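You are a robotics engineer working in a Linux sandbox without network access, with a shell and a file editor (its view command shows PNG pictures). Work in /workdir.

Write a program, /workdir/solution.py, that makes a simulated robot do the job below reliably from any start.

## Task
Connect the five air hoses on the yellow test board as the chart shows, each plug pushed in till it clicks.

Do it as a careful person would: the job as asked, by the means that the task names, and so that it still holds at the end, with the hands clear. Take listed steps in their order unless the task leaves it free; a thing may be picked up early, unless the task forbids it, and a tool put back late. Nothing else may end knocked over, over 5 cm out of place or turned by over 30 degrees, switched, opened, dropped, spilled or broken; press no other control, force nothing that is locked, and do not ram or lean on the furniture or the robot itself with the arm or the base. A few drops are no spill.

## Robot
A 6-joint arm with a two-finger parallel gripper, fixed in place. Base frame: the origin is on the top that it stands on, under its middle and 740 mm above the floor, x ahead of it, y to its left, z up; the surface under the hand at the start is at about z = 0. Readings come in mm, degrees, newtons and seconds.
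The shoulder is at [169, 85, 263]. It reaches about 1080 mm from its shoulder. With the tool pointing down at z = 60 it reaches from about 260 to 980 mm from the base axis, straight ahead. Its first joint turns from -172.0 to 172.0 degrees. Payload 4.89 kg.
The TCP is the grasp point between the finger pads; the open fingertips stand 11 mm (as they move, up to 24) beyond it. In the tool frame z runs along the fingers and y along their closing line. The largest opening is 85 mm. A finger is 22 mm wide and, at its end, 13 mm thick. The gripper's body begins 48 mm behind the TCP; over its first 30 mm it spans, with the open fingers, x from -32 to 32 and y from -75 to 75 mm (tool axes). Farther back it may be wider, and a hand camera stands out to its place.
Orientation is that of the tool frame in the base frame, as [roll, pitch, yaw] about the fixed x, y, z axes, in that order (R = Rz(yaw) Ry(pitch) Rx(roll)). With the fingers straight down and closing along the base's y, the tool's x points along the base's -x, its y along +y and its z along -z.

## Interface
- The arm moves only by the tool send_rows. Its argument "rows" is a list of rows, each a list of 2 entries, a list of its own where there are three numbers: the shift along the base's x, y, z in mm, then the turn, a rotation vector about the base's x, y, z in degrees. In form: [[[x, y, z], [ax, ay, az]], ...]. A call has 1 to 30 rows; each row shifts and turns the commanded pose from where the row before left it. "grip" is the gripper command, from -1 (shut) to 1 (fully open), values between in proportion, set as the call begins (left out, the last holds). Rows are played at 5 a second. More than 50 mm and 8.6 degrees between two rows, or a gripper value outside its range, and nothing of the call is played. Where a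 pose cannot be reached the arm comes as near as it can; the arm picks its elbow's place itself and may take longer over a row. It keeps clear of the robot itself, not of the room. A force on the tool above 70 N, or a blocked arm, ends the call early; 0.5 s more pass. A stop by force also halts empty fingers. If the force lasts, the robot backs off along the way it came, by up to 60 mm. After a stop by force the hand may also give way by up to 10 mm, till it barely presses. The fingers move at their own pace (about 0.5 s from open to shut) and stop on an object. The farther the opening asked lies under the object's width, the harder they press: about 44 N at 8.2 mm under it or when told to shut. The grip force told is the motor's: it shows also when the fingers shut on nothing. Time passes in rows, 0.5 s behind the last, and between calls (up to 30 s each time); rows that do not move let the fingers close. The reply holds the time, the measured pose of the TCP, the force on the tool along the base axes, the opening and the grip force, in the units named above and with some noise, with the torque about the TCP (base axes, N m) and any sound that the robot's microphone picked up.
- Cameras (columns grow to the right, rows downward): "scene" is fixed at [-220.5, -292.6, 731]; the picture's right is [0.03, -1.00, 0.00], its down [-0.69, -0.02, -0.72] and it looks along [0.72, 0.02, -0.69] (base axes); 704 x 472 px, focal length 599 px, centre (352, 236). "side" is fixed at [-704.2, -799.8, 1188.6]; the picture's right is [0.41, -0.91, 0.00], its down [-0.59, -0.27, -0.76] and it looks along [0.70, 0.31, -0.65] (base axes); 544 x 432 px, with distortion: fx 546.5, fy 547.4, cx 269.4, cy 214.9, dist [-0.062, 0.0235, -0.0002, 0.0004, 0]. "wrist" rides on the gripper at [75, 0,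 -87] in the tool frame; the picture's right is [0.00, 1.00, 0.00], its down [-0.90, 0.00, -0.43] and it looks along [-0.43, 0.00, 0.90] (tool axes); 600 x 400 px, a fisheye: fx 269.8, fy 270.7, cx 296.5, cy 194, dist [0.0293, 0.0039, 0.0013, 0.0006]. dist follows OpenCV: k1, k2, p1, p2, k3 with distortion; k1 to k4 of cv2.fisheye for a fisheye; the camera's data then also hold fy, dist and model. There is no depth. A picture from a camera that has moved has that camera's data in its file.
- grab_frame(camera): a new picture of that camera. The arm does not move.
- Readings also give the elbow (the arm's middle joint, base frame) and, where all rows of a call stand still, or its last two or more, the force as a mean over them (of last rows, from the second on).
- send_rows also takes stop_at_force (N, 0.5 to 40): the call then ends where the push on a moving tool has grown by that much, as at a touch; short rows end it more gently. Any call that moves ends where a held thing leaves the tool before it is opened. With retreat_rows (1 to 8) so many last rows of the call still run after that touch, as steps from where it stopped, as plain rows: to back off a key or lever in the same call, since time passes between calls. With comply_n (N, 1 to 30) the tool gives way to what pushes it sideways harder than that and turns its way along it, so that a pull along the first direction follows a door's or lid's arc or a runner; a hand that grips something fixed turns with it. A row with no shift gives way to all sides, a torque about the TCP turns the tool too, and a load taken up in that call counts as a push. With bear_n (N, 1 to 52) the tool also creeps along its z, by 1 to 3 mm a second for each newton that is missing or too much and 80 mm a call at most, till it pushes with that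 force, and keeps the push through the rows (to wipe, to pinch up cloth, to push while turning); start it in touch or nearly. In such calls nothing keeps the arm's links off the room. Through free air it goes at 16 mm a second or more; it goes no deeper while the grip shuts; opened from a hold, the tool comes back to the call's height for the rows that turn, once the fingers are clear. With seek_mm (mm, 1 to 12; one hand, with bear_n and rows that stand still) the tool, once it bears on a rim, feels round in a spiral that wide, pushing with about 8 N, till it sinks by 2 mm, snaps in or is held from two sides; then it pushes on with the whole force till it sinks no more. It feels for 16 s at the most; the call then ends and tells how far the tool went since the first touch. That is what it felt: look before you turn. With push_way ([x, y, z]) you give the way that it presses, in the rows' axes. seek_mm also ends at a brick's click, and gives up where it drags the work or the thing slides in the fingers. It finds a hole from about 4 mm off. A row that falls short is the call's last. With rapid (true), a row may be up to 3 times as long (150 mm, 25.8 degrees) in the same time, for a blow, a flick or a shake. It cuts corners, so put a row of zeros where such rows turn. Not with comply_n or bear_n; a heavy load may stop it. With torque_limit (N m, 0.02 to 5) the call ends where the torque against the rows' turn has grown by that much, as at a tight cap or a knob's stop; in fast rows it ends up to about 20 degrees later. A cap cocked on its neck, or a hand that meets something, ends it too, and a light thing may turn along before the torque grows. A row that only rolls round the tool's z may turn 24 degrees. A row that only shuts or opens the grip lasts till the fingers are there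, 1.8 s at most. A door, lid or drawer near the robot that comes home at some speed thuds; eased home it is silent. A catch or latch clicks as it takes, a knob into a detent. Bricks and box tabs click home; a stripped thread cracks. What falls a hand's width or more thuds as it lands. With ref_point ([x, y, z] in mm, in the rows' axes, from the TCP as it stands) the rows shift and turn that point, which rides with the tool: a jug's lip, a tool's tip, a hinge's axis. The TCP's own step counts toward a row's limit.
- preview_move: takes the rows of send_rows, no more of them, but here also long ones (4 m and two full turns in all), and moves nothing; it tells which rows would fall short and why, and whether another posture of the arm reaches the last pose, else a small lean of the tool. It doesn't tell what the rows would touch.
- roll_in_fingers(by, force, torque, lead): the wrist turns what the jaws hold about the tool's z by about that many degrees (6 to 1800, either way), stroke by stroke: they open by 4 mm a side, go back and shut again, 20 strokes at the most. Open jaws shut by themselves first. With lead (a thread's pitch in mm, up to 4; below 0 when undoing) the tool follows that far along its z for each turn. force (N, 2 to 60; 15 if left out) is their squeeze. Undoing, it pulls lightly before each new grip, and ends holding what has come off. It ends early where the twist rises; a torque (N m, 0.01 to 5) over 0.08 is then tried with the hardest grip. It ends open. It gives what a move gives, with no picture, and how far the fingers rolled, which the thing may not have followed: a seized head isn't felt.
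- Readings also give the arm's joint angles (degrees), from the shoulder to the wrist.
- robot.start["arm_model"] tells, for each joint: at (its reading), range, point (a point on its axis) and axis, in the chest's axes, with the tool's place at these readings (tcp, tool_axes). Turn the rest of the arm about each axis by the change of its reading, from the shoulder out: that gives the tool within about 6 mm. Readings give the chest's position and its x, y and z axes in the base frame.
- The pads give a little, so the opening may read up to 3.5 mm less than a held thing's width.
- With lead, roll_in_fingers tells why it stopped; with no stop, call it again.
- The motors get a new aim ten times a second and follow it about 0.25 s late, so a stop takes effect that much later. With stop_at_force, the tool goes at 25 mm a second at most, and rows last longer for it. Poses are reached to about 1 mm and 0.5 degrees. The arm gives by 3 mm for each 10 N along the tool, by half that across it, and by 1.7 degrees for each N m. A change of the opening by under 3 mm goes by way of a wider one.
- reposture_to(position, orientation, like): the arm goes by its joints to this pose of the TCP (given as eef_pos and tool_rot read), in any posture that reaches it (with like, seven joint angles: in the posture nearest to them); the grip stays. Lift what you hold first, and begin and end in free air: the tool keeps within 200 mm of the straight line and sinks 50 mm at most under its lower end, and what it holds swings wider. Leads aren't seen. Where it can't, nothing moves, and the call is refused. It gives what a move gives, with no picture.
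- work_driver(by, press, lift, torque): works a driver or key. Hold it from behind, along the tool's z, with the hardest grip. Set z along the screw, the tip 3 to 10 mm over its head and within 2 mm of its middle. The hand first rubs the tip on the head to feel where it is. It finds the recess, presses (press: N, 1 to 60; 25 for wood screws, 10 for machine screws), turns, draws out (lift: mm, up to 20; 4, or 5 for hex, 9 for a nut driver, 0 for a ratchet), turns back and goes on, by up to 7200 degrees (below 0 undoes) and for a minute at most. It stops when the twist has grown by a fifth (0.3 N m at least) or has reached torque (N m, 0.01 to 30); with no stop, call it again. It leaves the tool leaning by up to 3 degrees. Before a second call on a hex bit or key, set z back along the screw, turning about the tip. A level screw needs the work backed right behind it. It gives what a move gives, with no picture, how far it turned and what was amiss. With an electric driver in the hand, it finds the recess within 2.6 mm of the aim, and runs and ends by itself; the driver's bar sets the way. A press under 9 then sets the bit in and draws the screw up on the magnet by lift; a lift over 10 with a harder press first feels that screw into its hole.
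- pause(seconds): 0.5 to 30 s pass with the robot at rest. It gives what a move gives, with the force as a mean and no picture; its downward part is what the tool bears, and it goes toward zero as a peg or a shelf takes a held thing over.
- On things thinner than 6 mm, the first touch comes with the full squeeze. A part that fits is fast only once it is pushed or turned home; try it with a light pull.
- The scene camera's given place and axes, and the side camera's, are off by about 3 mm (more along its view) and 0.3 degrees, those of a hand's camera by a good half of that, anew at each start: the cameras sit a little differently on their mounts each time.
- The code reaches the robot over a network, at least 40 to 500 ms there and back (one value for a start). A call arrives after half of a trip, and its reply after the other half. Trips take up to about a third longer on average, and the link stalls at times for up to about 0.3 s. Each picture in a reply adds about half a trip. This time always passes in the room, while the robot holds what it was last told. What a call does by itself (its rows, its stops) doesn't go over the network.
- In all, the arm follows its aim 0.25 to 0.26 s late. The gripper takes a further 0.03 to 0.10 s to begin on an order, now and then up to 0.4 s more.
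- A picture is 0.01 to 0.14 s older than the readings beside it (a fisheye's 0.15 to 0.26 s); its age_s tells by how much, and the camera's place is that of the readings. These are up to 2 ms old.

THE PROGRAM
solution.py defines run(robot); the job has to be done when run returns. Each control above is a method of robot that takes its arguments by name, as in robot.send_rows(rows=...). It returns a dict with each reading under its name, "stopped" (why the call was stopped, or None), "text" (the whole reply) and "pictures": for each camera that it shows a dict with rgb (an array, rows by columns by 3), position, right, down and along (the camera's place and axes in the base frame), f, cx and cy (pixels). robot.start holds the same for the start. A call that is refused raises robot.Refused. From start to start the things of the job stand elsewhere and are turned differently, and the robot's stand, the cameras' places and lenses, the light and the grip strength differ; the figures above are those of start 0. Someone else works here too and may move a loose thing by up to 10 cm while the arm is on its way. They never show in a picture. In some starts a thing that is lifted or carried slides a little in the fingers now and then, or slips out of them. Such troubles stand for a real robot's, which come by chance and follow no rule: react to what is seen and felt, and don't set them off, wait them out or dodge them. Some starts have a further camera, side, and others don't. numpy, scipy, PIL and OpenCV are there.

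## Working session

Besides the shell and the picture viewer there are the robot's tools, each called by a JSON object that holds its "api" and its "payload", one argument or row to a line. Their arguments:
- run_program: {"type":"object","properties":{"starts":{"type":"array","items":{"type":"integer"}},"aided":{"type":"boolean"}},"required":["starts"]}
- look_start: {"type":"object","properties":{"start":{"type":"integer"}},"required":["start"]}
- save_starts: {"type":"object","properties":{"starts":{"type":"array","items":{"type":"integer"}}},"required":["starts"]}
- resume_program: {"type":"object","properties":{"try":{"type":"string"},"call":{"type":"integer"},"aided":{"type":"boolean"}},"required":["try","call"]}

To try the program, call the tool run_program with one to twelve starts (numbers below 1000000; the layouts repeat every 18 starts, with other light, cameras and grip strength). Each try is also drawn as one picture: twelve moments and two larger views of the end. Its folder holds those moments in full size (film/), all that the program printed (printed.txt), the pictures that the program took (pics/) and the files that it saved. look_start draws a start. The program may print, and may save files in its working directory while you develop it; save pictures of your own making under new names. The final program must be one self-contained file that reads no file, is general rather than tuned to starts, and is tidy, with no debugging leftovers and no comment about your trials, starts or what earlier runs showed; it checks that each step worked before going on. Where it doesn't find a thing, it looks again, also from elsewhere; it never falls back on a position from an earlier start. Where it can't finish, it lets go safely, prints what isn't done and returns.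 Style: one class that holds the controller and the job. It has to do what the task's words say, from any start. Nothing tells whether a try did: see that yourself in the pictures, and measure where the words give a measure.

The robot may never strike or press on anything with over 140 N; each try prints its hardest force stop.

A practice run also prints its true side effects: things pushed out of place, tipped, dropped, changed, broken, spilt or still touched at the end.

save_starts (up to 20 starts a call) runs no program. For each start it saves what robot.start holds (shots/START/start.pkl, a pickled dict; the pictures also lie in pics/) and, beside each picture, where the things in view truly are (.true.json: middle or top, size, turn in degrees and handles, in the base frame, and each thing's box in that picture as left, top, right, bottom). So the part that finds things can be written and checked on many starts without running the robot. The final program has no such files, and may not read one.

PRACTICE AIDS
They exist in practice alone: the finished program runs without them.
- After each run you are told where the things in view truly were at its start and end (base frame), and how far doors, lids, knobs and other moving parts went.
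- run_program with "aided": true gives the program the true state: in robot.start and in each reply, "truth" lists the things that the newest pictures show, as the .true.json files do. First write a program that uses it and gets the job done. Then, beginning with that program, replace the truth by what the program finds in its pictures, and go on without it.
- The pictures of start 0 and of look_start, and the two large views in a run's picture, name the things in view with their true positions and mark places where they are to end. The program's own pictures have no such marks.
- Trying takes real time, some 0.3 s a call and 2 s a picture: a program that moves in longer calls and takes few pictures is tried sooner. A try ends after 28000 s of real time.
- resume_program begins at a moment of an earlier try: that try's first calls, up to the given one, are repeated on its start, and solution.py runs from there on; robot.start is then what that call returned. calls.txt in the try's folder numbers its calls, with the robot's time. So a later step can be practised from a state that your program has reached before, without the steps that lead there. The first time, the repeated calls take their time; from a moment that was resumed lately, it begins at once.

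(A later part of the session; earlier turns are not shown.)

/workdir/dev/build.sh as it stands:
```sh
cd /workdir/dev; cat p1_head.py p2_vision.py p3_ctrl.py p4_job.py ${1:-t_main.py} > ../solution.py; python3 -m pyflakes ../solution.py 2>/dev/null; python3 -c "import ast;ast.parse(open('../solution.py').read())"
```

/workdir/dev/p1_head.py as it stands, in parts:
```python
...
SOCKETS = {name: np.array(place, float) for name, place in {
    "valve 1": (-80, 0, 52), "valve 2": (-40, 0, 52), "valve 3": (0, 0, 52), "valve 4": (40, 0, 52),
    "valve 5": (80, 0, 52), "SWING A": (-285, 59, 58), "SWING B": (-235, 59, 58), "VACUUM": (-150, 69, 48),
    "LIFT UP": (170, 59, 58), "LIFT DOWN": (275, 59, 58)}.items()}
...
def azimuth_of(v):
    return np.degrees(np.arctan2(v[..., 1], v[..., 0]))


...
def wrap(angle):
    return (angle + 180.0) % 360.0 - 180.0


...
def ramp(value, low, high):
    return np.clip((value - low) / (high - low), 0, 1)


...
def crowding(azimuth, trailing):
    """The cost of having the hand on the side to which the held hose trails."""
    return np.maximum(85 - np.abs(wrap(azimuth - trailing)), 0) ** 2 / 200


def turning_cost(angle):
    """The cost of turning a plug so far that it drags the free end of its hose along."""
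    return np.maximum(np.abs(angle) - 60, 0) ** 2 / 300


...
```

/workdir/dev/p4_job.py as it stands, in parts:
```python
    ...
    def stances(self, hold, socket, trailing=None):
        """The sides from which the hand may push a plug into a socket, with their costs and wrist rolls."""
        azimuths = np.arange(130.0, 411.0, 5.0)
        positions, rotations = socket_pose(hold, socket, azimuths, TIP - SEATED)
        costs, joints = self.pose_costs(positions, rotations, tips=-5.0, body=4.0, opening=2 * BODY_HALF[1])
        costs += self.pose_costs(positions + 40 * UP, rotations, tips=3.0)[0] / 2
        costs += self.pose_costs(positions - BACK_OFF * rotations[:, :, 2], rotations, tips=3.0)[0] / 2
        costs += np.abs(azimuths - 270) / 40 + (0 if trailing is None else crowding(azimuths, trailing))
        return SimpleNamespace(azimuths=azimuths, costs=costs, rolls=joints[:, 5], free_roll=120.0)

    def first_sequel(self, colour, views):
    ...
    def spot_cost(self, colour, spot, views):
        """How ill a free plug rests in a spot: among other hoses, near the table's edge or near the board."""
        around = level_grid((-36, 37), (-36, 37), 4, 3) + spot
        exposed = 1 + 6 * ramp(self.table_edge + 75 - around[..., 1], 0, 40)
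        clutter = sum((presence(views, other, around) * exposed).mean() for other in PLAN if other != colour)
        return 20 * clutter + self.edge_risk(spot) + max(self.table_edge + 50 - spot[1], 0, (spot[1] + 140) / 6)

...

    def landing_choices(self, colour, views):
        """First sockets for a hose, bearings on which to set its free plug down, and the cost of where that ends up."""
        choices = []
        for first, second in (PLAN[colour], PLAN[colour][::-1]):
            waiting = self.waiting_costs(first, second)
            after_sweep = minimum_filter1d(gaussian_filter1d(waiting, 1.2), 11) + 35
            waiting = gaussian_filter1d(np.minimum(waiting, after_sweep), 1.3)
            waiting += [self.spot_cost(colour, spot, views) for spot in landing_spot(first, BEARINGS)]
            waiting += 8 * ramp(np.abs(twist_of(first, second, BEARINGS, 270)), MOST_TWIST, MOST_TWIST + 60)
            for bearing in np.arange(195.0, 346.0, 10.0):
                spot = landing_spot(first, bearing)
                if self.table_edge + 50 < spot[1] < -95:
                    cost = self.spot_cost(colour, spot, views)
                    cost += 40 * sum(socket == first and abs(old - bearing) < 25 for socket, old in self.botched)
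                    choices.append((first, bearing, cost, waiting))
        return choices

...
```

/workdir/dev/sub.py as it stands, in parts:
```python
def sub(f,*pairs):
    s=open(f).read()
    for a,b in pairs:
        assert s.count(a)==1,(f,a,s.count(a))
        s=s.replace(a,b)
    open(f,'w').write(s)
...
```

```bash
cd /workdir/dev; cat sub.py; cat build.sh; sed -n 80,120p fake.py; python3 - <<'E'
from sub import sub
sub('p4_job.py',
("""        costs += np.abs(azimuths - 270) / 40 + (0 if trailing is None else crowding(azimuths, trailing))
""","""        costs += np.abs(azimuths - 270) / 40 + (0 if trailing is None else crowding(azimuths, trailing))
        costs += sum(kinking(azimuths, socket, other) for other in self.seated if other != socket)
"""))
sub('p1_head.py',
("""def turning_cost(angle):""",'''def kinking(azimuth, socket, other):
    """The cost of slanting the hand over the plug in another socket close by, where its hose can't bend aside."""
    way = SOCKETS[other] - SOCKETS[socket]
    return 60 * (np.linalg.norm(way) < 60) * (1 - ramp(np.abs(wrap(azimuth - azimuth_of(way))), 20, 45))


def turning_cost(angle):'''))
E
sh build.sh; for l in 10 16; do (python3 fake.py 1 $l > /tmp/f$l.txt 2>&1 &) ; done; sleep 100; grep -h "CHOSE\|landing\|MISHAP\|SEATED\|steer" /tmp/f10.txt /tmp/f16.txt | cut -c1-200
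```

```text
def sub(f,*pairs):
    s=open(f).read()
    for a,b in pairs:
        assert s.count(a)==1,(f,a,s.count(a))
        s=s.replace(a,b)
    open(f,'w').write(s)
def between(f,a,b,new):
    s=open(f).read(); i=s.index(a); j=s.index(b,i+1); open(f,'w').write(s[:i]+new+s[j:])
cd /workdir/dev; cat p1_head.py p2_vision.py p3_ctrl.py p4_job.py ${1:-t_main.py} > ../solution.py; python3 -m pyflakes ../solution.py 2>/dev/null; python3 -c "import ast;ast.parse(open('../solution.py').read())"
    def release(s):
        if s.hold and s.held_plug()[0][2]<30:
            c,a=s.held_plug(); col=s.hold.colour; c[2]=7
            s.P[col]=[s.mk(col,c,azimuth_of(a),0),s.mk(col,c-377*unit(a*(1,1,0)),azimuth_of(-a),0)]
        super().release()
    def find_free_end(s,c,sock):
        b=s.landings[c]
        s.look_at(landing_spot(sock,b),[back*heading(b)+h*UP for h in (320,370) for back in (0,-60,-120)],b+np.array([0,20,-20,45,-45,90,-90]))
        return s.P[c][0].centre,[]
    def note(s,*t):
        line=f"{s.n}[{s.reading['time_s']:.0f}] "+" ".join(str(np.round(np.asarray(x,float),1).tolist() if isinstance(x,(np.ndarray,float,np.floating)) else x) for x in t)
        s.loglines.append(line)
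        if t[0]=='landing': s.lc=getattr(s,'lc',[])+[f'{t[2][-3:]}:{t[1]:.0f}']
        if t[0]=='SEATED': line+=' '+' '.join(s.lc)
        if s.verbose or t[0] in ('MISHAP','MISHAP0','SEATED','steer fails at','brush'): print(line[:200])
if __name__=='__main__':
    seed=int(sys.argv[1]); L=[int(a) for a in sys.argv[2:]]
    for n in L:
        t=time.time(); j=Fake(n,seed,len(L)==1); j.work()
10[11] CHOSE red  
10[25] landing 24.5 valve 4 305.0 10.0
10[25] steer 25.3 [180, 180, 180, 180, 180, 180, 165, 165, 150, 150, 150, 150, 140, 125, 125, 125, 125, 140, 155, 155] 15.3
10[79] steer 33.9 [317, 326, 324, 312, 251, 259, 258, 266, 270] 9.3
10[118] CHOSE yellow  
10[133] landing 15.6 valve 3 305.0 12.0
10[133] steer 27.3 [180, 180, 180, 180, 180, 180, 165, 150, 150, 150, 150, 150, 140, 140, 140, 140, 140, 140, 155, 155] 16.6
10[187] steer 22.5 [295, 288, 290, 293, 285, 278, 270, 263, 260] 11.7
10[233] MISHAP BAD 25.6 1.2 0.2
10[236] MISHAP BAD 26.1 1.2 0.0
10[249] CHOSE blue  
10[267] landing 66.9 valve 5 205.0 -11.8
10[267] steer 61.3 [15, 15, 30, 60, 75, 90, 105, 120, 150, 180, 225, 270, 310, 310, 310, 310, 295, 295, 295, 290] 29.5
10[328] steer 43.0 [202, 213, 223, 224, 225, 225, 236, 236, 240] 13.7
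10[371] CHOSE green  
10[389] landing 29.2 valve 1 315.0 24.3
10[389] steer 45.7 [30, 30, 30, 30, 30, 45, 60, 75, 90, 105, 120, 135, 135, 135, 150, 180, 210, 225, 225, 225] 19.8
10[445] steer 17.5 [294, 295, 286, 278, 279, 280, 271, 273, 270] 12.0
10[507] CHOSE orange  
10[522] landing 64.1 SWING B 315.0 17.2
10[522] steer 65.4 [165, 165, 165, 165, 165, 150, 150, 150, 150, 150, 150, 150, 150, 150, 165, 195, 210, 225, 240, 250] 58.2
10[571] MISHAP RuntimeError("the orange hose can't be swept to a better spot")
10[589] MISHAP RuntimeError("the orange hose can't be swept to a better spot")
10[600] MISHAP RuntimeError("the orange hose can't be swept to a better spot")
10[607] MISHAP0 replug orange
10[624] landing 74.0 valve 2 325.0 19.6
10[624] steer 53.0 [240, 225, 210, 195, 195, 195, 195, 195, 195, 195, 180, 165, 160, 160, 175, 190, 220, 235, 250, 255] 53.1
10[678] MISHAP0 sweep orange 352.0 315.0 -4.5 1.0 34.0 280.0 -20.0
10[714] steer 45.9 [308, 301, 294, 288, 281, 274, 267, 260, 255] 29.3
10[759] SEATED 10 True setbacks 3 e 4:24 e 3:16 e 5:67 e 1:29 G B:64 e 2:74
16[11] CHOSE red  
16[25] landing 18.8 valve 4 305.0 10.0
16[25] steer 23.1 [180, 180, 180, 180, 180, 180, 180, 180, 165, 150, 150, 150, 140, 125, 125, 125, 125, 140, 155, 155] 14.7
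16[79] steer 30.3 [313, 320, 318, 306, 304, 261, 259, 267, 275] 8.4
16[117] CHOSE blue  
16[132] landing 65.2 valve 5 205.0 -11.8
16[132] steer 43.5 [165, 165, 180, 180, 180, 180, 180, 180, 195, 225, 255, 285, 310, 310, 310, 310, 295, 295, 295, 290] 26.2
16[190] steer 39.4 [203, 212, 222, 221, 220, 219, 228, 238, 240] 12.1
16[232] CHOSE yellow  
16[246] landing 14.0 valve 3 315.0 8.0
16[246] steer 21.8 [180, 180, 180, 180, 180, 180, 180, 180, 180, 180, 180, 165, 150, 135, 135, 135, 135, 135, 150, 155] 16.6
16[298] steer 22.8 [297, 288, 279, 280, 281, 272, 263, 264, 260] 12.3
16[344] MISHAP BAD 24.3 1.2 0.2
16[347] MISHAP BAD 24.7 1.2 0.0
16[360] CHOSE green  
16[374] landing 29.0 valve 1 315.0 24.3
16[374] steer 33.4 [165, 165, 165, 165, 165, 150, 150, 150, 150, 150, 150, 135, 135, 135, 150, 180, 210, 225, 225, 225] 18.0
16[428] steer 16.4 [309, 301, 293, 285, 287, 279, 270, 272, 270] 11.7
16[490] CHOSE orange  
16[504] landing 64.5 SWING B 315.0 17.2
16[504] steer 63.2 [180, 165, 165, 165, 165, 150, 150, 150, 150, 150, 150, 150, 150, 150, 165, 195, 210, 225, 240, 250] 59.4
16[559] steer 10.3 [285, 286, 287, 288, 289, 280, 271, 272, 270] 8.8
16[599] SEATED 10 True setbacks 0 e 4:19 e 5:65 e 3:14 e 1:29 G B:65
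```

```bash
cd /workdir/runs; for f in 03[0-9]_start*/log.txt 02[5-9]_start*/log.txt; do s=${f%%/*}; n=${s##*start}; grep " landing " $f | awk -v L=$((n%18)) '{print $4,$5,($4=="VACUUM"?"":"")," L" L}' ; done | awk '{k=$1" "($1=="VACUUM"?"":$2); c[k]++; l[k]=l[k]" "$NF} END{for(k in c) print k,c[k], (c[k]<25? l[k]:"")}' | sort
```

```text
LIFT DOWN 7  L9 L0 L1 L17 L0 L9 L9
LIFT UP 1  L9
SWING B 17  L10 L11 L11 L16 L16 L16 L16 L10 L11 L10 L11 L11 L10 L11 L16 L11 L11
valve 1 68 
valve 2 59 
valve 3 74 
valve 4 72 
valve 5 74 
```

```bash
cd /workdir/runs; for f in 02[5-9]_start*/log.txt 03[0-1]_start*/log.txt; do s=${f%%/*}; n=${s##*start}; L=$((n%18)); case $L in 10|11|16|4|12) echo "== $s L$L"; grep -A60 "CHOSE orange  " $f | grep "landing\|landed\|MISHAP\|CHOSE\|dear\|grasp " | cut -c1-140 | head -14;; esac; done
```

```text
== 025_start28 L10
[765] CHOSE orange  
[781] grasp 7.06 {}
[787] landing 63.63 SWING B 315.0 17.16
[842] landed [-3.54, 12.6, 18.0] 334.28 256.15
[851] dear 46.74 32.44 {'yellow': 4}
[851] MISHAP RuntimeError("the orange hose can't be swept to a better spot")
[862] landed [-8.58, 4.32, 18.0] 334.32 255.39
[874] grasp 44.71 {'yellow': 4}
[912] MISHAP0 rock valve 2 14 10.81 [] None
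[916] MISHAP0 rock valve 2 14 14.39 [] None
[918] MISHAP0 no click valve 2
== 025_start40 L4
[761] CHOSE orange  
[782] grasp 6.98 {}
[790] landing 52.67 valve 2 325.0 19.68
[848] landed [3.76, 14.6, 18.0] 347.94 265.2
[862] grasp 32.82 {}
== 026_start58 L4
[731] CHOSE orange  
[749] grasp 6.98 {}
[756] landing 52.87 valve 2 325.0 19.68
[811] landed [4.53, 14.01, 18.0] 347.85 266.08
[822] grasp 30.87 {'yellow': 1}
== 026_start65 L11
[680] CHOSE orange  
[700] grasp 6.98 {}
[706] landing 64.83 SWING B 315.0 17.16
[762] landed [-3.13, 13.67, 18.0] 334.53 256.07
[771] dear inf 32.44 {'yellow': 4}
[771] MISHAP RuntimeError("the orange hose can't be swept to a better spot")
[782] landed [-7.17, 4.31, 18.0] 334.72 256.68
[790] dear inf 68.44 {'yellow': 5}
[790] MISHAP RuntimeError("the orange hose can't be swept to a better spot")
[800] landed [-8.85, 3.16, 18.0] 334.51 255.65
[809] dear inf inf {'yellow': 3}
[809] MISHAP RuntimeError("the orange hose can't be swept to a better spot")
[820] MISHAP0 free end not at once 2
[830] MISHAP0 replug orange
== 026_start66 L12
[712] CHOSE orange  
[734] grasp 6.98 {}
[742] landing 53.67 valve 2 325.0 19.68
[805] MISHAP0 free end not at once 2
[847] grasp 22.48 {}
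== 028_start76 L4
[723] CHOSE orange  
[743] grasp 6.98 {}
[750] landing 52.46 valve 2 325.0 19.68
[806] landed [5.18, 14.06, 18.0] 347.89 266.71
[819] grasp 29.6 {}
== 028_start82 L10
[717] CHOSE orange  
[732] grasp 6.98 {}
[738] landing 63.76 SWING B 315.0 17.16
[792] landed [-3.76, 13.05, 18.0] 334.35 255.77
[801] dear 34.53 32.44 {'yellow': 1}
[801] MISHAP RuntimeError("the orange hose can't be swept to a better spot")
[814] landed [-9.24, 4.54, 18.0] 334.37 254.7
[827] grasp 38.91 {}
== 028_start83 L11
[714] CHOSE orange  
[739] grasp 6.98 {}
[746] landing 63.82 SWING B 315.0 17.16
[801] landed [-4.25, 13.41, 18.0] 334.37 255.17
[810] dear 67.46 32.44 {'yellow': 3}
[810] MISHAP RuntimeError("the orange hose can't be swept to a better spot")
[823] landed [-9.26, 4.56, 18.0] 334.4 254.68
[831] dear 71.91 68.44 {'yellow': 6}
[831] MISHAP RuntimeError("the orange hose can't be swept to a better spot")
[845] MISHAP0 free end not at once 2
[872] grasp 72.74 {'yellow': 12}
== 028_start88 L16
[592] CHOSE orange  
[615] grasp 6.98 {}
[623] landing 63.44 SWING B 315.0 17.16
[678] landed [0.5, 11.19, 18.0] 334.38 260.41
[687] dear 32.93 32.68 {'yellow': 1}
[687] MISHAP RuntimeError("the orange hose can't be swept to a better spot")
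[700] landed [-4.5, 2.18, 18.0] 334.39 260.0
[713] grasp 34.75 {'yellow': 7}
[768] CHOSE blue  
[786] grasp 3.89 {}
[794] landing 66.94 valve 5 205.0 -11.81
[854] landed [12.6, 5.89, 18.0] 192.54 251.41
[867] grasp 16.85 {}
[909] MISHAP0 rock LIFT DOWN 13 11.73 ['snap'] None
== 029_start101 L11
[670] CHOSE orange  
[692] grasp 6.98 {}
[700] landing 63.85 SWING B 315.0 17.16
[763] MISHAP0 free end not at once 2
[774] landed [-2.99, 13.53, 18.07] 334.52 256.25
[785] dear inf 32.44 {'yellow': 1}
[785] MISHAP RuntimeError("the orange hose can't be swept to a better spot")
[798] landed [-8.08, 4.84, 18.0] 334.72 255.63
[806] dear inf 68.44 {'yellow': 2}
[806] MISHAP RuntimeError("the orange hose can't be swept to a better spot")
[817] landed [-8.24, 3.48, 18.0] 334.64 256.06
[825] dear inf inf {}
[825] MISHAP RuntimeError("the orange hose can't be swept to a better spot")
[838] landed [-8.53, 4.06, 18.0] 334.64 255.55
== 029_start106 L16
[577] CHOSE orange  
[600] grasp 6.98 {}
[606] landing 63.94 valve 2 325.0 19.68
[662] landed [19.58, 13.25, 18.0] 348.35 280.96
[676] dear 73.78 41.25 {}
[676] MISHAP0 sweep orange 348.35 321.0 -6.83 1.0 34.0 80.0 20.0
[701] landed [40.7, 35.51, 18.0] 331.98 279.4
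[711] grasp 26.67 {}
[761] CHOSE blue  
[775] grasp 3.89 {}
[781] landing 67.16 valve 5 205.0 -11.81
[844] landed [-14.57, 3.64, 18.0] 191.78 278.44
[854] grasp 18.39 {}
== 029_start94 L4
[660] CHOSE orange  
[678] grasp 8.76 {}
[685] landing 52.71 valve 2 325.0 19.68
[737] landed [5.84, 30.79, 18.0] 351.47 264.35
[752] MISHAP0 not seen orange
[769] grasp 28.1 {}bash: *: arithmetic syntax error: operand expected (error token is "*")
```

```bash
cd /workdir/dev; python3 - <<'E'
from sub import sub
sub('p4_job.py',
("""                    cost = self.spot_cost(colour, spot, views)
                    cost += 40 * sum(socket""","""                    cost = self.spot_cost(colour, spot, views) + 40 * self.bows_crossed(colour, SOCKETS[first], spot)
                    cost += 40 * sum(socket"""),
("""    def landing_choices(self, colour, views):""",'''    def bows_crossed(self, colour, start, end):
        """How many bows of other hoses a hose would cross between two places."""
        trail = np.linspace(start, end, 80)[:, :2]
        return sum(cdist(trail, bow[:, :2]).min() < 9 for other, bow in self.bows.items() if other != colour)

    def landing_choices(self, colour, views):'''))
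E
sh build.sh; for l in 10 11; do (python3 fake.py 1 $l > /tmp/f$l.txt 2>&1 &) ; done; sleep 75; grep -h "CHOSE\|landing\|MISHAP\|SEATED" /tmp/f10.txt /tmp/f11.txt | cut -c1-200
```

```text
10[11] CHOSE red  
10[25] landing 24.5 valve 4 305.0 10.0
10[118] CHOSE yellow  
10[133] landing 15.6 valve 3 305.0 12.0
10[233] MISHAP BAD 25.6 1.2 0.2
10[236] MISHAP BAD 26.1 1.2 0.0
10[249] CHOSE blue  
10[267] landing 66.9 valve 5 205.0 -11.8
10[371] CHOSE green  
10[389] landing 29.2 valve 1 315.0 24.3
10[507] CHOSE orange  
10[522] landing 68.9 valve 2 205.0 -11.9
10[620] SEATED 10 True setbacks 0 e 4:24 e 3:16 e 5:67 e 1:29 e 2:69
11[11] CHOSE red  
11[25] landing 17.5 valve 4 305.0 10.0
11[117] CHOSE blue  
11[135] landing 64.1 valve 5 205.0 -11.8
11[240] CHOSE yellow  
11[254] landing 13.9 valve 3 315.0 8.0
11[352] MISHAP BAD 24.0 1.2 0.2
11[355] MISHAP BAD 24.4 1.2 0.0
11[368] CHOSE green  
11[382] landing 28.8 valve 1 315.0 24.3
11[497] CHOSE orange  
11[511] landing 72.2 valve 2 325.0 19.7
11[609] SEATED 10 True setbacks 0 e 4:17 e 5:64 e 3:14 e 1:29 e 2:72
```

{"api": "run_program", "payload": {
  "starts": [190,191,196,208,209,214],
  "aided": true
}}

```text
start 190: the program ran to its end; ended at 901 s after 373 calls; force stops 0; side effects: none; picture: runs/040_start190/film.png
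truly, at the start (base frame, mm): green air hose middle [705.0, 11.0, 4.0]; green hose plug middle [514.0, 7.0, 7.0], turned -174.0 degrees; green hose plug middle [896.0, 14.0, 7.0], turned 177.0 degrees; orange air hose middle [858.0, -94.0, 4.0]; orange hose plug middle [672.0, -55.0, 7.0], turned 154.0 degrees; orange hose plug middle [1047.0, -100.0, 7.0], turned -168.0 degrees; yellow air hose middle [761.0, -24.0, 4.0]; yellow hose plug middle [570.0, -19.0, 7.0], turned -173.0 degrees; yellow hose plug middle [952.0, -30.0, 7.0], turned 177.0 degrees; red air hose middle [862.0, -8.0, 6.0]; red hose plug middle [672.0, -32.0, 8.0], turned 10.0 degrees; red hose plug middle [1052.0, 6.0, 7.0], turned 175.0 degrees; blue air hose middle [755.0, -151.0, 4.0]; blue hose plug middle [565.0, -164.0, 7.0], turned -165.0 degrees; blue hose plug middle [946.0, -139.0, 7.0], turned 173.0 degrees
truly, at the end (base frame, mm): green air hose middle [597.0, 108.0, 151.0]; green hose plug middle [700.0, 71.0, 61.0], turned -139.0 degrees; green hose plug middle [495.0, 130.0, 67.0], turned -93.0 degrees; orange air hose middle [639.0, 103.0, 153.0]; orange hose plug middle [740.0, 70.0, 61.0], turned 96.0 degrees; orange hose plug middle [545.0, 129.0, 67.0], turned -16.0 degrees; yellow air hose middle [712.0, 100.0, 153.0]; yellow hose plug middle [630.0, 140.0, 57.0], turned 14.0 degrees; yellow hose plug middle [780.0, 71.0, 61.0], turned 172.0 degrees; red air hose middle [892.0, 122.0, 154.0]; red hose plug middle [950.0, 129.0, 67.0], turned 132.0 degrees; red hose plug middle [820.0, 71.0, 61.0], turned 35.0 degrees; blue air hose middle [966.0, 115.0, 147.0]; blue hose plug middle [861.0, 71.0, 61.0], turned 113.0 degrees; blue hose plug middle [1055.0, 129.0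, 67.0], turned -116.0 degrees; air plan chart middle [900.0, 286.0, 133.0], turned 3.0 degrees
[796] MISHAP0 free end not at once 2
[816] MISHAP0 sweep orange 177.29 213.0 24.48 3.0 34.0 80.0 20.0
[901] SEATED 10 True setbacks 0

start 191: the program ran to its end; ended at 890 s after 348 calls; force stops 0; side effects: none; picture: runs/040_start191/film.png
truly, at the start (base frame, mm): green air hose middle [728.0, -37.0, 4.0]; green hose plug middle [537.0, -35.0, 7.0], turned 179.0 degrees; green hose plug middle [919.0, -39.0, 7.0], turned 173.0 degrees; orange air hose middle [785.0, -174.0, 4.0]; orange hose plug middle [594.0, -174.0, 7.0], turned 173.0 degrees; orange hose plug middle [976.0, -172.0, 7.0], turned 176.0 degrees; yellow air hose middle [860.0, -70.0, 4.0]; yellow hose plug middle [671.0, -93.0, 7.0], turned -180.0 degrees; yellow hose plug middle [1050.0, -46.0, 7.0], turned -177.0 degrees; red air hose middle [834.0, 8.0, 4.0]; red hose plug middle [643.0, 6.0, 7.0], turned -166.0 degrees; red hose plug middle [1025.0, 10.0, 7.0], turned 162.0 degrees; blue air hose middle [772.0, -137.0, 4.0]; blue hose plug middle [581.0, -135.0, 7.0], turned -167.0 degrees; blue hose plug middle [963.0, -137.0, 7.0], turned 158.0 degrees
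truly, at the end (base frame, mm): green air hose middle [599.0, 106.0, 152.0]; green hose plug middle [700.0, 71.0, 61.0], turned -139.0 degrees; green hose plug middle [495.0, 130.0, 67.0], turned -124.0 degrees; orange air hose middle [639.0, 103.0, 154.0]; orange hose plug middle [545.0, 129.0, 68.0], turned 165.0 degrees; orange hose plug middle [740.0, 71.0, 62.0], turned -79.0 degrees; yellow air hose middle [711.0, 100.0, 154.0]; yellow hose plug middle [780.0, 71.0, 61.0], turned -27.0 degrees; yellow hose plug middle [630.0, 140.0, 57.0], turned -166.0 degrees; red air hose middle [887.0, 97.0, 162.0]; red hose plug middle [950.0, 129.0, 67.0], turned 177.0 degrees; red hose plug middle [820.0, 71.0, 61.0], turned 34.0 degrees; blue air hose middle [957.0, 104.0, 154.0]; blue hose plug middle [861.0, 71.0, 61.0], turned 113.0 degrees; blue hose plug middle [1055.0, 129.0, 68.0], turned -27.0 degrees; air plan chart middle [839.0, 322.0, 133.0], turned 0.0 degrees
[374] MISHAP0 rock LIFT DOWN 8 12.04 ['snap'] None
[890] SEATED 10 True setbacks 0

start 196: the program ran to its end; ended at 853 s after 367 calls; force stops 0; side effects: none; picture: runs/040_start196/film.png
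truly, at the start (base frame, mm): green air hose middle [819.0, -71.0, 10.0]; green hose plug middle [629.0, -53.0, 8.0], turned -2.0 degrees; green hose plug middle [1009.0, -94.0, 8.0], turned -7.0 degrees; orange air hose middle [849.0, -130.0, 8.0]; orange hose plug middle [670.0, -198.0, 7.0], turned 106.0 degrees; orange hose plug middle [1021.0, -48.0, 7.0], turned -59.0 degrees; yellow air hose middle [691.0, -50.0, 5.0]; yellow hose plug middle [509.0, 6.0, 7.0], turned 177.0 degrees; yellow hose plug middle [870.0, -115.0, 17.0], turned 111.0 degrees; red air hose middle [720.0, -14.0, 6.0]; red hose plug middle [530.0, -33.0, 8.0], turned 6.0 degrees; red hose plug middle [911.0, 7.0, 7.0], turned -179.0 degrees; blue air hose middle [829.0, -119.0, 4.0]; blue hose plug middle [639.0, -98.0, 7.0], turned -171.0 degrees; blue hose plug middle [1018.0, -146.0, 7.0], turned 151.0 degrees
truly, at the end (base frame, mm): green air hose middle [596.0, 109.0, 150.0]; green hose plug middle [495.0, 130.0, 67.0], turned 92.0 degrees; green hose plug middle [700.0, 71.0, 61.0], turned 40.0 degrees; orange air hose middle [644.0, 100.0, 153.0]; orange hose plug middle [545.0, 130.0, 67.0], turned -109.0 degrees; orange hose plug middle [740.0, 71.0, 61.0], turned -176.0 degrees; yellow air hose middle [714.0, 97.0, 152.0]; yellow hose plug middle [630.0, 140.0, 57.0], turned 14.0 degrees; yellow hose plug middle [780.0, 71.0, 61.0], turned 172.0 degrees; red air hose middle [884.0, 103.0, 162.0]; red hose plug middle [820.0, 71.0, 61.0], turned -25.0 degrees; red hose plug middle [950.0, 130.0, 67.0], turned -90.0 degrees; blue air hose middle [959.0, 109.0, 153.0]; blue hose plug middle [861.0, 71.0, 61.0], turned 112.0 degrees; blue hose plug middle [1055.0, 130.0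, 67.0], turned -62.0 degrees; air plan chart middle [811.0, 332.0, 133.0], turned 2.0 degrees
[419] MISHAP0 rock valve 1 14 10.95 ['snap'] None
[854] SEATED 10 True setbacks 0

start 208: the program ran to its end; ended at 926 s after 348 calls; force stops 0; side effects: none; picture: runs/040_start208/film.png
truly, at the start (base frame, mm): green air hose middle [705.0, 11.0, 4.0]; green hose plug middle [514.0, 7.0, 7.0], turned -174.0 degrees; green hose plug middle [896.0, 14.0, 7.0], turned 177.0 degrees; orange air hose middle [858.0, -94.0, 4.0]; orange hose plug middle [672.0, -55.0, 7.0], turned 154.0 degrees; orange hose plug middle [1047.0, -100.0, 7.0], turned -168.0 degrees; yellow air hose middle [761.0, -24.0, 4.0]; yellow hose plug middle [570.0, -19.0, 7.0], turned -173.0 degrees; yellow hose plug middle [952.0, -30.0, 7.0], turned 177.0 degrees; red air hose middle [862.0, -8.0, 6.0]; red hose plug middle [672.0, -32.0, 8.0], turned 10.0 degrees; red hose plug middle [1052.0, 6.0, 7.0], turned 175.0 degrees; blue air hose middle [755.0, -151.0, 4.0]; blue hose plug middle [565.0, -164.0, 7.0], turned -165.0 degrees; blue hose plug middle [946.0, -139.0, 7.0], turned 173.0 degrees
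truly, at the end (base frame, mm): green air hose middle [603.0, 100.0, 149.0]; green hose plug middle [700.0, 71.0, 61.0], turned -51.0 degrees; green hose plug middle [495.0, 130.0, 67.0], turned -94.0 degrees; orange air hose middle [638.0, 104.0, 153.0]; orange hose plug middle [740.0, 70.0, 61.0], turned 96.0 degrees; orange hose plug middle [545.0, 129.0, 68.0], turned -23.0 degrees; yellow air hose middle [712.0, 99.0, 153.0]; yellow hose plug middle [630.0, 140.0, 57.0], turned -10.0 degrees; yellow hose plug middle [780.0, 71.0, 61.0], turned 173.0 degrees; red air hose middle [905.0, 132.0, 133.0]; red hose plug middle [950.0, 129.0, 67.0], turned 91.0 degrees; red hose plug middle [820.0, 71.0, 61.0], turned 36.0 degrees; blue air hose middle [965.0, 125.0, 142.0]; blue hose plug middle [861.0, 71.0, 61.0], turned 115.0 degrees; blue hose plug middle [1055.0, 130.0, 67.0], turned -122.0 degrees; air plan chart middle [900.0, 286.0, 133.0], turned 3.0 degrees
[926] SEATED 10 True setbacks 0

start 209: the program ran to its end; ended at 961 s after 351 calls; force stops 0; side effects: none; picture: runs/040_start209/film.png
truly, at the start (base frame, mm): green air hose middle [728.0, -37.0, 4.0]; green hose plug middle [537.0, -35.0, 7.0], turned 179.0 degrees; green hose plug middle [919.0, -39.0, 7.0], turned 173.0 degrees; orange air hose middle [785.0, -174.0, 4.0]; orange hose plug middle [594.0, -174.0, 7.0], turned 173.0 degrees; orange hose plug middle [976.0, -173.0, 7.0], turned 176.0 degrees; yellow air hose middle [860.0, -70.0, 4.0]; yellow hose plug middle [671.0, -94.0, 7.0], turned -180.0 degrees; yellow hose plug middle [1050.0, -46.0, 7.0], turned -177.0 degrees; red air hose middle [834.0, 7.0, 4.0]; red hose plug middle [643.0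, 6.0, 7.0], turned -166.0 degrees; red hose plug middle [1025.0, 10.0, 7.0], turned 162.0 degrees; blue air hose middle [772.0, -137.0, 4.0]; blue hose plug middle [581.0, -136.0, 7.0], turned -167.0 degrees; blue hose plug middle [963.0, -138.0, 7.0], turned 158.0 degrees
truly, at the end (base frame, mm): green air hose middle [599.0, 106.0, 152.0]; green hose plug middle [700.0, 71.0, 61.0], turned -140.0 degrees; green hose plug middle [496.0, 130.0, 67.0], turned -125.0 degrees; orange air hose middle [639.0, 104.0, 153.0]; orange hose plug middle [545.0, 129.0, 67.0], turned 163.0 degrees; orange hose plug middle [740.0, 70.0, 61.0], turned -86.0 degrees; yellow air hose middle [710.0, 97.0, 153.0]; yellow hose plug middle [780.0, 71.0, 61.0], turned -28.0 degrees; yellow hose plug middle [630.0, 140.0, 57.0], turned 170.0 degrees; red air hose middle [885.0, 104.0, 162.0]; red hose plug middle [950.0, 129.0, 67.0], turned 176.0 degrees; red hose plug middle [820.0, 71.0, 61.0], turned 35.0 degrees; blue air hose middle [965.0, 112.0, 149.0]; blue hose plug middle [861.0, 71.0, 61.0], turned 114.0 degrees; blue hose plug middle [1055.0, 129.0, 67.0], turned -118.0 degrees; air plan chart middle [839.0, 322.0, 133.0], turned 0.0 degrees
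[961] SEATED 10 True setbacks 0

start 214: the program ran to its end; ended at 1177 s after 436 calls; force stops 0; side effects: none; picture: runs/040_start214/film.png
truly, at the start (base frame, mm): green air hose middle [819.0, -71.0, 10.0]; green hose plug middle [629.0, -53.0, 8.0], turned -2.0 degrees; green hose plug middle [1009.0, -94.0, 8.0], turned -7.0 degrees; orange air hose middle [849.0, -130.0, 8.0]; orange hose plug middle [670.0, -198.0, 7.0], turned 106.0 degrees; orange hose plug middle [1021.0, -48.0, 7.0], turned -59.0 degrees; yellow air hose middle [691.0, -50.0, 5.0]; yellow hose plug middle [509.0, 6.0, 7.0], turned 177.0 degrees; yellow hose plug middle [870.0, -115.0, 17.0], turned 111.0 degrees; red air hose middle [720.0, -14.0, 6.0]; red hose plug middle [530.0, -33.0, 8.0], turned 6.0 degrees; red hose plug middle [911.0, 7.0, 7.0], turned -179.0 degrees; blue air hose middle [829.0, -119.0, 4.0]; blue hose plug middle [639.0, -98.0, 7.0], turned -171.0 degrees; blue hose plug middle [1018.0, -146.0, 7.0], turned 151.0 degrees
truly, at the end (base frame, mm): green air hose middle [595.0, 110.0, 150.0]; green hose plug middle [495.0, 130.0, 67.0], turned 93.0 degrees; green hose plug middle [700.0, 71.0, 61.0], turned 41.0 degrees; orange air hose middle [644.0, 102.0, 153.0]; orange hose plug middle [545.0, 130.0, 67.0], turned -106.0 degrees; orange hose plug middle [740.0, 71.0, 61.0], turned -174.0 degrees; yellow air hose middle [712.0, 99.0, 153.0]; yellow hose plug middle [630.0, 140.0, 57.0], turned -15.0 degrees; yellow hose plug middle [780.0, 71.0, 62.0], turned 170.0 degrees; red air hose middle [884.0, 102.0, 162.0]; red hose plug middle [820.0, 71.0, 62.0], turned -25.0 degrees; red hose plug middle [950.0, 129.0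, 67.0], turned -89.0 degrees; blue air hose middle [960.0, 109.0, 153.0]; blue hose plug middle [861.0, 71.0, 61.0], turned 111.0 degrees; blue hose plug middle [1055.0, 130.0, 67.0], turned -65.0 degrees; air plan chart middle [811.0, 332.0, 133.0], turned 2.0 degrees
Setback: the red plug has turned in the fingers
[191] MISHAP RuntimeError('the red plug has turned in the fingers')
[211] MISHAP0 free end not at once 2
[400] MISHAP0 free end not at once 2
[608] MISHAP0 rock valve 1 14 11.08 ['snap'] None
[872] MISHAP0 not seen orange
Setback: a move ended early (stopped in row 9: the held thing left the tool; the commanded pose is now the measured one)
[984] MISHAP RuntimeError('a move ended early (stopped in row 9: the held thing left the tool; the commanded pose is now the measured
[1177] SEATED 10 True setbacks 2
```

```bash
cd /workdir/runs; for s in 190 191 196 208 209 214; do echo "== $s"; grep -A70 "CHOSE orange  " 040_start$s/log.txt | grep -v " plug \[\|inspect\|eased\|short\|lean\|feel" | cut -c1-150 | awk '/CHOSE (blue|red)/{exit} {print}' | head -32; done
```

```text
== 190
[718] CHOSE orange  
[736] grasp 37.32 {}
[742] hold 13.7 35.8 [-3.93, -0.0, 23.16] 48.8
[742] landing 68.61 valve 2 205.0 -11.93
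[742] steer 52.59 [180, 180, 180, 180, 180, 180, 180, 195, 210, 240, 285, 315, 310, 310, 310, 310, 295, 280, 280, 275] 27.12
[782] push True 0.95 [-0.77, -0.35] [-1.2, -0.6, 0.6] []
[785] seek  it sank and bears again, or is h 11.13 [-0.88, -1.12] ['snap']
[788] press True 11.11 [-1.1, 0.4, 0.7] ['snap']
[796] MISHAP0 free end not at once 2
[806] landed [-8.74, 72.56, 18.0] 177.29 267.18
[816] dear inf 56.25 {}
[816] MISHAP0 sweep orange 177.29 213.0 24.48 3.0 34.0 80.0 20.0
[840] landed [-49.78, 87.06, 18.0] 191.89 277.99
[849] grasp 14.25 {}
[856] hold 13.9 36.4 [0.11, 0.0, 21.63] 56.03
[856] steer 34.79 [208, 215, 232, 239, 246, 243, 249, 256, 255] 25.94
[877] push True 0.86 [-0.41, -0.13] [0.5, -1.0, -0.3] []
[881] seek  it sank and bears again, or is h 11.03 [-0.65, -0.77] ['snap']
[883] press True 10.91 [0.1, 0.5, 1.3] ['snap']
[901] SEATED 10 True setbacks 0
== 191
[740] CHOSE orange  
[763] grasp 37.38 {}
[770] hold 13.8 36.3 [-5.15, 0.0, 23.01] 49.1
[770] landing 68.39 valve 2 205.0 -11.93
[770] steer 80.65 [0, 15, 30, 60, 75, 90, 105, 120, 135, 180, 225, 285, 310, 310, 310, 310, 295, 280, 280, 280] 31.11
[814] push True 1.37 [-0.51, -0.25] [-1.3, -0.8, 0.0] []
[818] seek  it sank and bears again, or is h 11.32 [-0.47, -1.6] ['snap']
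[821] press True 11.21 [-0.2, 1.4, 1.9] ['snap']
[829] landed [-12.34, 5.62, 18.0] 191.35 275.88
[839] grasp 14.33 {}
[845] hold 14.0 35.4 [0.06, 0.0, 22.05] 56.04
[845] steer 34.38 [209, 225, 232, 239, 246, 243, 250, 256, 255] 25.26
[866] push True 0.46 [-0.37, 0.06] [-1.4, -1.2, 0.6] []
[870] seek  it sank and bears again, or is h 10.86 [-0.88, -1.17] ['snap']
[872] press True 10.8 [0.3, 1.5, 2.3] ['snap']
[890] SEATED 10 True setbacks 0
== 196
[554] CHOSE orange  
[577] grasp 37.22 {}
[583] hold 14.2 24.0 [-3.64, -0.0, 21.76] 49.1
[583] landing 69.37 valve 2 205.0 -11.93
[583] steer 77.96 [30, 30, 45, 60, 75, 90, 105, 120, 165, 195, 240, 285, 310, 310, 310, 310, 295, 280, 280, 275] 31.1
[623] push True 3.38 [0.12, 0.04] [0.9, -0.4, -2.1] []
[634] seek  it sank and bears again, or is h 10.78 [-0.01, -0.06] ['snap']
[636] press True 11.12 [-0.9, 0.2, 1.7] ['snap']
[643] landed [1.69, 5.62, 18.0] 191.95 262.13
[652] grasp 14.92 {}
[658] hold 14.1 23.8 [-2.18, 0.0, 22.57] 55.6
[658] steer 32.3 [209, 216, 222, 229, 236, 243, 240, 246, 250] 24.62
[678] push True 0.8 [-0.01, 0.42] [-0.7, -0.1, -1.1] []
[683] seek  it sank and bears again, or is h 11.22 [-0.34, -0.39] ['snap']
[686] press True 14.74 [-0.1, 0.6, 0.9] ['snap']
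[698] grasps blue[-139, -170, 7]=2 blue[237, -212, 7]=5
[698] moves   b-139=-56 b237=-53 b-139a=-23 b237a=-20
== 208
[775] CHOSE orange  
[794] grasp 37.95 {}
[801] hold 13.8 29.3 [-4.12, -0.0, 21.15] 49.0
[801] landing 69.18 valve 2 205.0 -11.93
[801] steer 53.89 [180, 180, 180, 180, 180, 180, 180, 195, 210, 240, 285, 315, 310, 310, 310, 310, 295, 280, 280, 275] 28.11
[844] push True 0.35 [-0.37, 1.04] [0.4, 0.5, -1.0] []
[848] seek  it sank and bears again, or is h 11.46 [-1.11, -1.06] ['snap']
[850] press True 11.39 [0.0, 0.8, 3.4] ['snap']
[859] landed [19.79, 51.03, 18.0] 182.13 238.52
[870] grasp 30.55 {}
[877] hold 14.3 28.9 [-5.97, -0.0, 23.01] 49.07
[877] steer 41.34 [190, 208, 226, 234, 242, 250, 247, 245, 250] 27.31
[898] push True 1.71 [-0.95, 0.48] [-3.6, -1.3, 1.1] []
[902] seek  it sank and bears again, or is h 11.26 [-1.74, -0.61] ['snap']
[905] press True 11.31 [0.7, 0.8, 2.0] ['snap']
[926] SEATED 10 True setbacks 0
== 209
[789] CHOSE orange  
[814] grasp 37.09 {}
[822] hold 14.3 38.5 [-4.14, 0.0, 22.06] 49.0
[822] landing 68.89 valve 2 205.0 -11.93
[822] steer 81.36 [15, 15, 30, 60, 75, 90, 105, 120, 135, 180, 225, 285, 310, 310, 310, 310, 295, 280, 280, 275] 31.89
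[867] push True 0.95 [-0.65, -0.48] [-0.7, -0.7, 0.0] []
[876] seek  it sank and bears again, or is h 11.44 [-0.32, -0.88] ['snap']
[879] press True 11.37 [-0.6, -0.2, 4.3] ['snap']
[888] landed [-13.49, 3.02, 18.0] 191.83 277.52
[898] grasp 14.25 {}
[906] hold 14.5 38.9 [0.63, 0.0, 22.51] 56.27
[906] steer 34.57 [209, 225, 232, 239, 246, 243, 250, 256, 255] 25.68
[928] push True 2.59 [-0.74, 0.28] [0.1, 0.8, -0.8] []
[937] seek  it sank and bears again, or is h 10.3 [-0.83, 0.38] ['snap']
[939] press True 10.88 [-0.4, 1.3, 1.3] ['snap']
[961] SEATED 10 True setbacks 0
== 214
[752] CHOSE orange  
[777] grasp 37.26 {}
[783] touch [-1.04, -0.76, 0.52]
[786] hold 13.9 41.8 [-3.59, 0.0, 22.54] 49.0
[786] landing 69.23 valve 2 205.0 -11.93
[786] steer 77.76 [30, 30, 45, 60, 75, 90, 105, 120, 165, 195, 240, 285, 310, 310, 310, 310, 295, 280, 280, 275] 30.92
[834] push True 3.4 [0.39, 0.36] [-0.5, 0.2, -3.0] []
[842] seek  it sank and bears again, or is h 10.7 [0.55, 0.27] ['snap']
[845] press True 10.76 [-0.4, 1.2, 2.6] ['snap']
[854] landed [5.04, 5.27, 18.0] 192.18 258.93
[872] MISHAP0 not seen orange
[885] grasp 14.25 {}
[892] hold 14.4 41.9 [0.72, 0.0, 22.31] 56.03
[892] steer 34.18 [209, 216, 223, 229, 236, 243, 250, 256, 255] 28.09
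[916] push True 3.76 [-0.13, 0.29] [0.2, 0.3, -3.1] []
[924] seek  it sank and bears again, or is h 11.67 [-0.46, -1.8] ['snap']
[926] press True 11.65 [-0.2, 1.2, 1.4] ['snap']
[942] grasps blue[236, -226, 7]=8 blue[-138, -161, 7]=2
[942] moves   b-138=-56 b236=-50 b-138a=-23 b236a=-17
```

View /workdir/runs/040_start208/film.png

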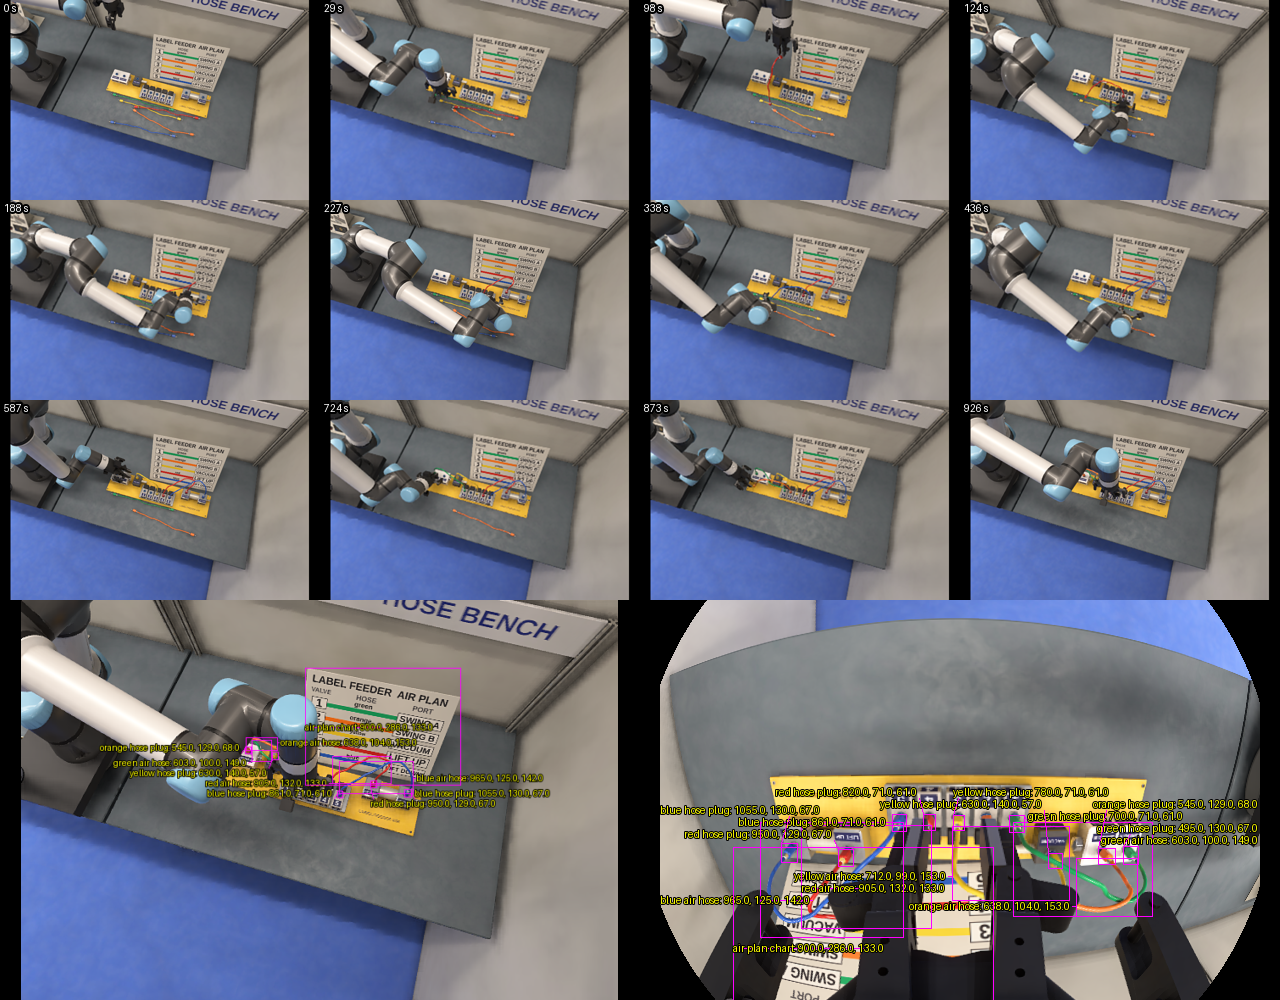

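```bash
cd /workdir/runs; ls -d *_start* | awk -F'_start' '{if ($2%18==1) print $0}'; ls 035_start145 | head -60; grep -n "chart" 035_start145/*.txt | cut -c1-300 | head; cd ../dev; cat viz.py; grep -l chart o*.py
```

```text
003_start1
004_start1
005_start1
006_start1
007_start1
008_start1
010_start1
011_start1
012_start1
014_start1
015_start1
019_start1
020_start1
025_start19
028_start73
029_start109
029_start91
030_start19
030_start91
031_start19
031_start91
032_start127
035_start145
calls.txt
film
film.png
k0042_survey.pkl
k0082_take.pkl
k0114_hold.pkl
k0148_landed.pkl
k0158_take.pkl
k0174_hold.pkl
k0216_survey.pkl
k0250_take.pkl
k0279_hold.pkl
k0316_landed.pkl
k0327_take.pkl
k0348_hold.pkl
k0372_landed.pkl
k0384_take.pkl
k0405_hold.pkl
k0497_survey.pkl
k0530_take.pkl
k0563_hold.pkl
k0593_landed.pkl
k0605_survey.pkl
k0636_take.pkl
k0658_hold.pkl
k0699_survey.pkl
k0729_take.pkl
k0756_hold.pkl
k0790_landed.pkl
k0801_take.pkl
k0821_hold.pkl
k0884_survey.pkl
k0911_take.pkl
k0943_hold.pkl
k0986_landed.pkl
k1000_take.pkl
k1015_hold.pkl
k1058_inspect.pkl
log.txt
pics
printed.txt
solution.py
import sys; sys.path.insert(0,'/workdir')
from solution import *
def crop(view,p,size=26,out=300,colour=None):
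    """zoomed picture, colour map, with model outline"""
    scale=np.linalg.norm(p.centre-view.position)/view.focal[0]
    c=project(view,p.centre); r=size/scale
    g=np.stack(np.meshgrid(np.linspace(-r,r,out),np.linspace(-r,r,out)),-1)+c
    gf=g.astype(np.float32)
    im=np.clip(cv2.remap(view.rgb,gf,None,cv2.INTER_CUBIC)[...,::-1]*255,0,255).astype(np.uint8)
    m=cv2.remap(colour_map(view,p.colour),gf,None,cv2.INTER_NEAREST)
    mm=cv2.cvtColor((m*200).astype(np.uint8),cv2.COLOR_GRAY2BGR)
    b,s,me=plug_gaps(view,pixel_rays(view,g.reshape(-1,2)),np.r_[p.centre,p.angles])
    for a,col in ((b,(255,0,255)),(s,(255,255,0))):
        cs=cv2.findContours((a.reshape(out,out)<0).astype(np.uint8),cv2.RETR_LIST,cv2.CHAIN_APPROX_NONE)[0]
        cv2.drawContours(im,cs,-1,col,1); cv2.drawContours(mm,cs,-1,col,1)
    return im,mm
def sheet(rows,f='/tmp/a.png'):
    w=max(sum(i.shape[1] for i in r) for r in rows)
    R=[np.hstack(r) for r in rows]
    cv2.imwrite(f,np.vstack([cv2.copyMakeBorder(r,0,0,0,w-r.shape[1],0) for r in R]))
import pickle,gzip,glob
def load(f):
    things,state=pickle.load(gzip.open(f))
    for v in things.get('views',[]):
        v.rgb=balanced(v.rgb/255,state['balance']); v.free=v.free.astype(np.float32)
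    return SimpleNamespace(**things),state
def bgr(v): return np.clip(v.rgb[...,::-1]*255,0,255).astype(np.uint8)
def job(state,n):
    st=pickle.load(open(f'/workdir/shots/{n%18}/start.pkl','rb'))
    j=HoseJob(SimpleNamespace(start=st)); vars(j).update(state); return j
np.set_printoptions(precision=2,suppress=True,linewidth=200)
o39.py
o53.py
o54.py
old_p1_d.py
old_p1_e.py
old_p1_head_f.py
old_p1_head_g.py
old_p1_head_h.py
old_p1_head_j.py
old_p1_head_k.py
old_p3_ctrl_f.py
old_p3_ctrl_g.py
old_p3_ctrl_h.py
old_p3_ctrl_j.py
old_p3_ctrl_k.py
old_p3_e.py
```

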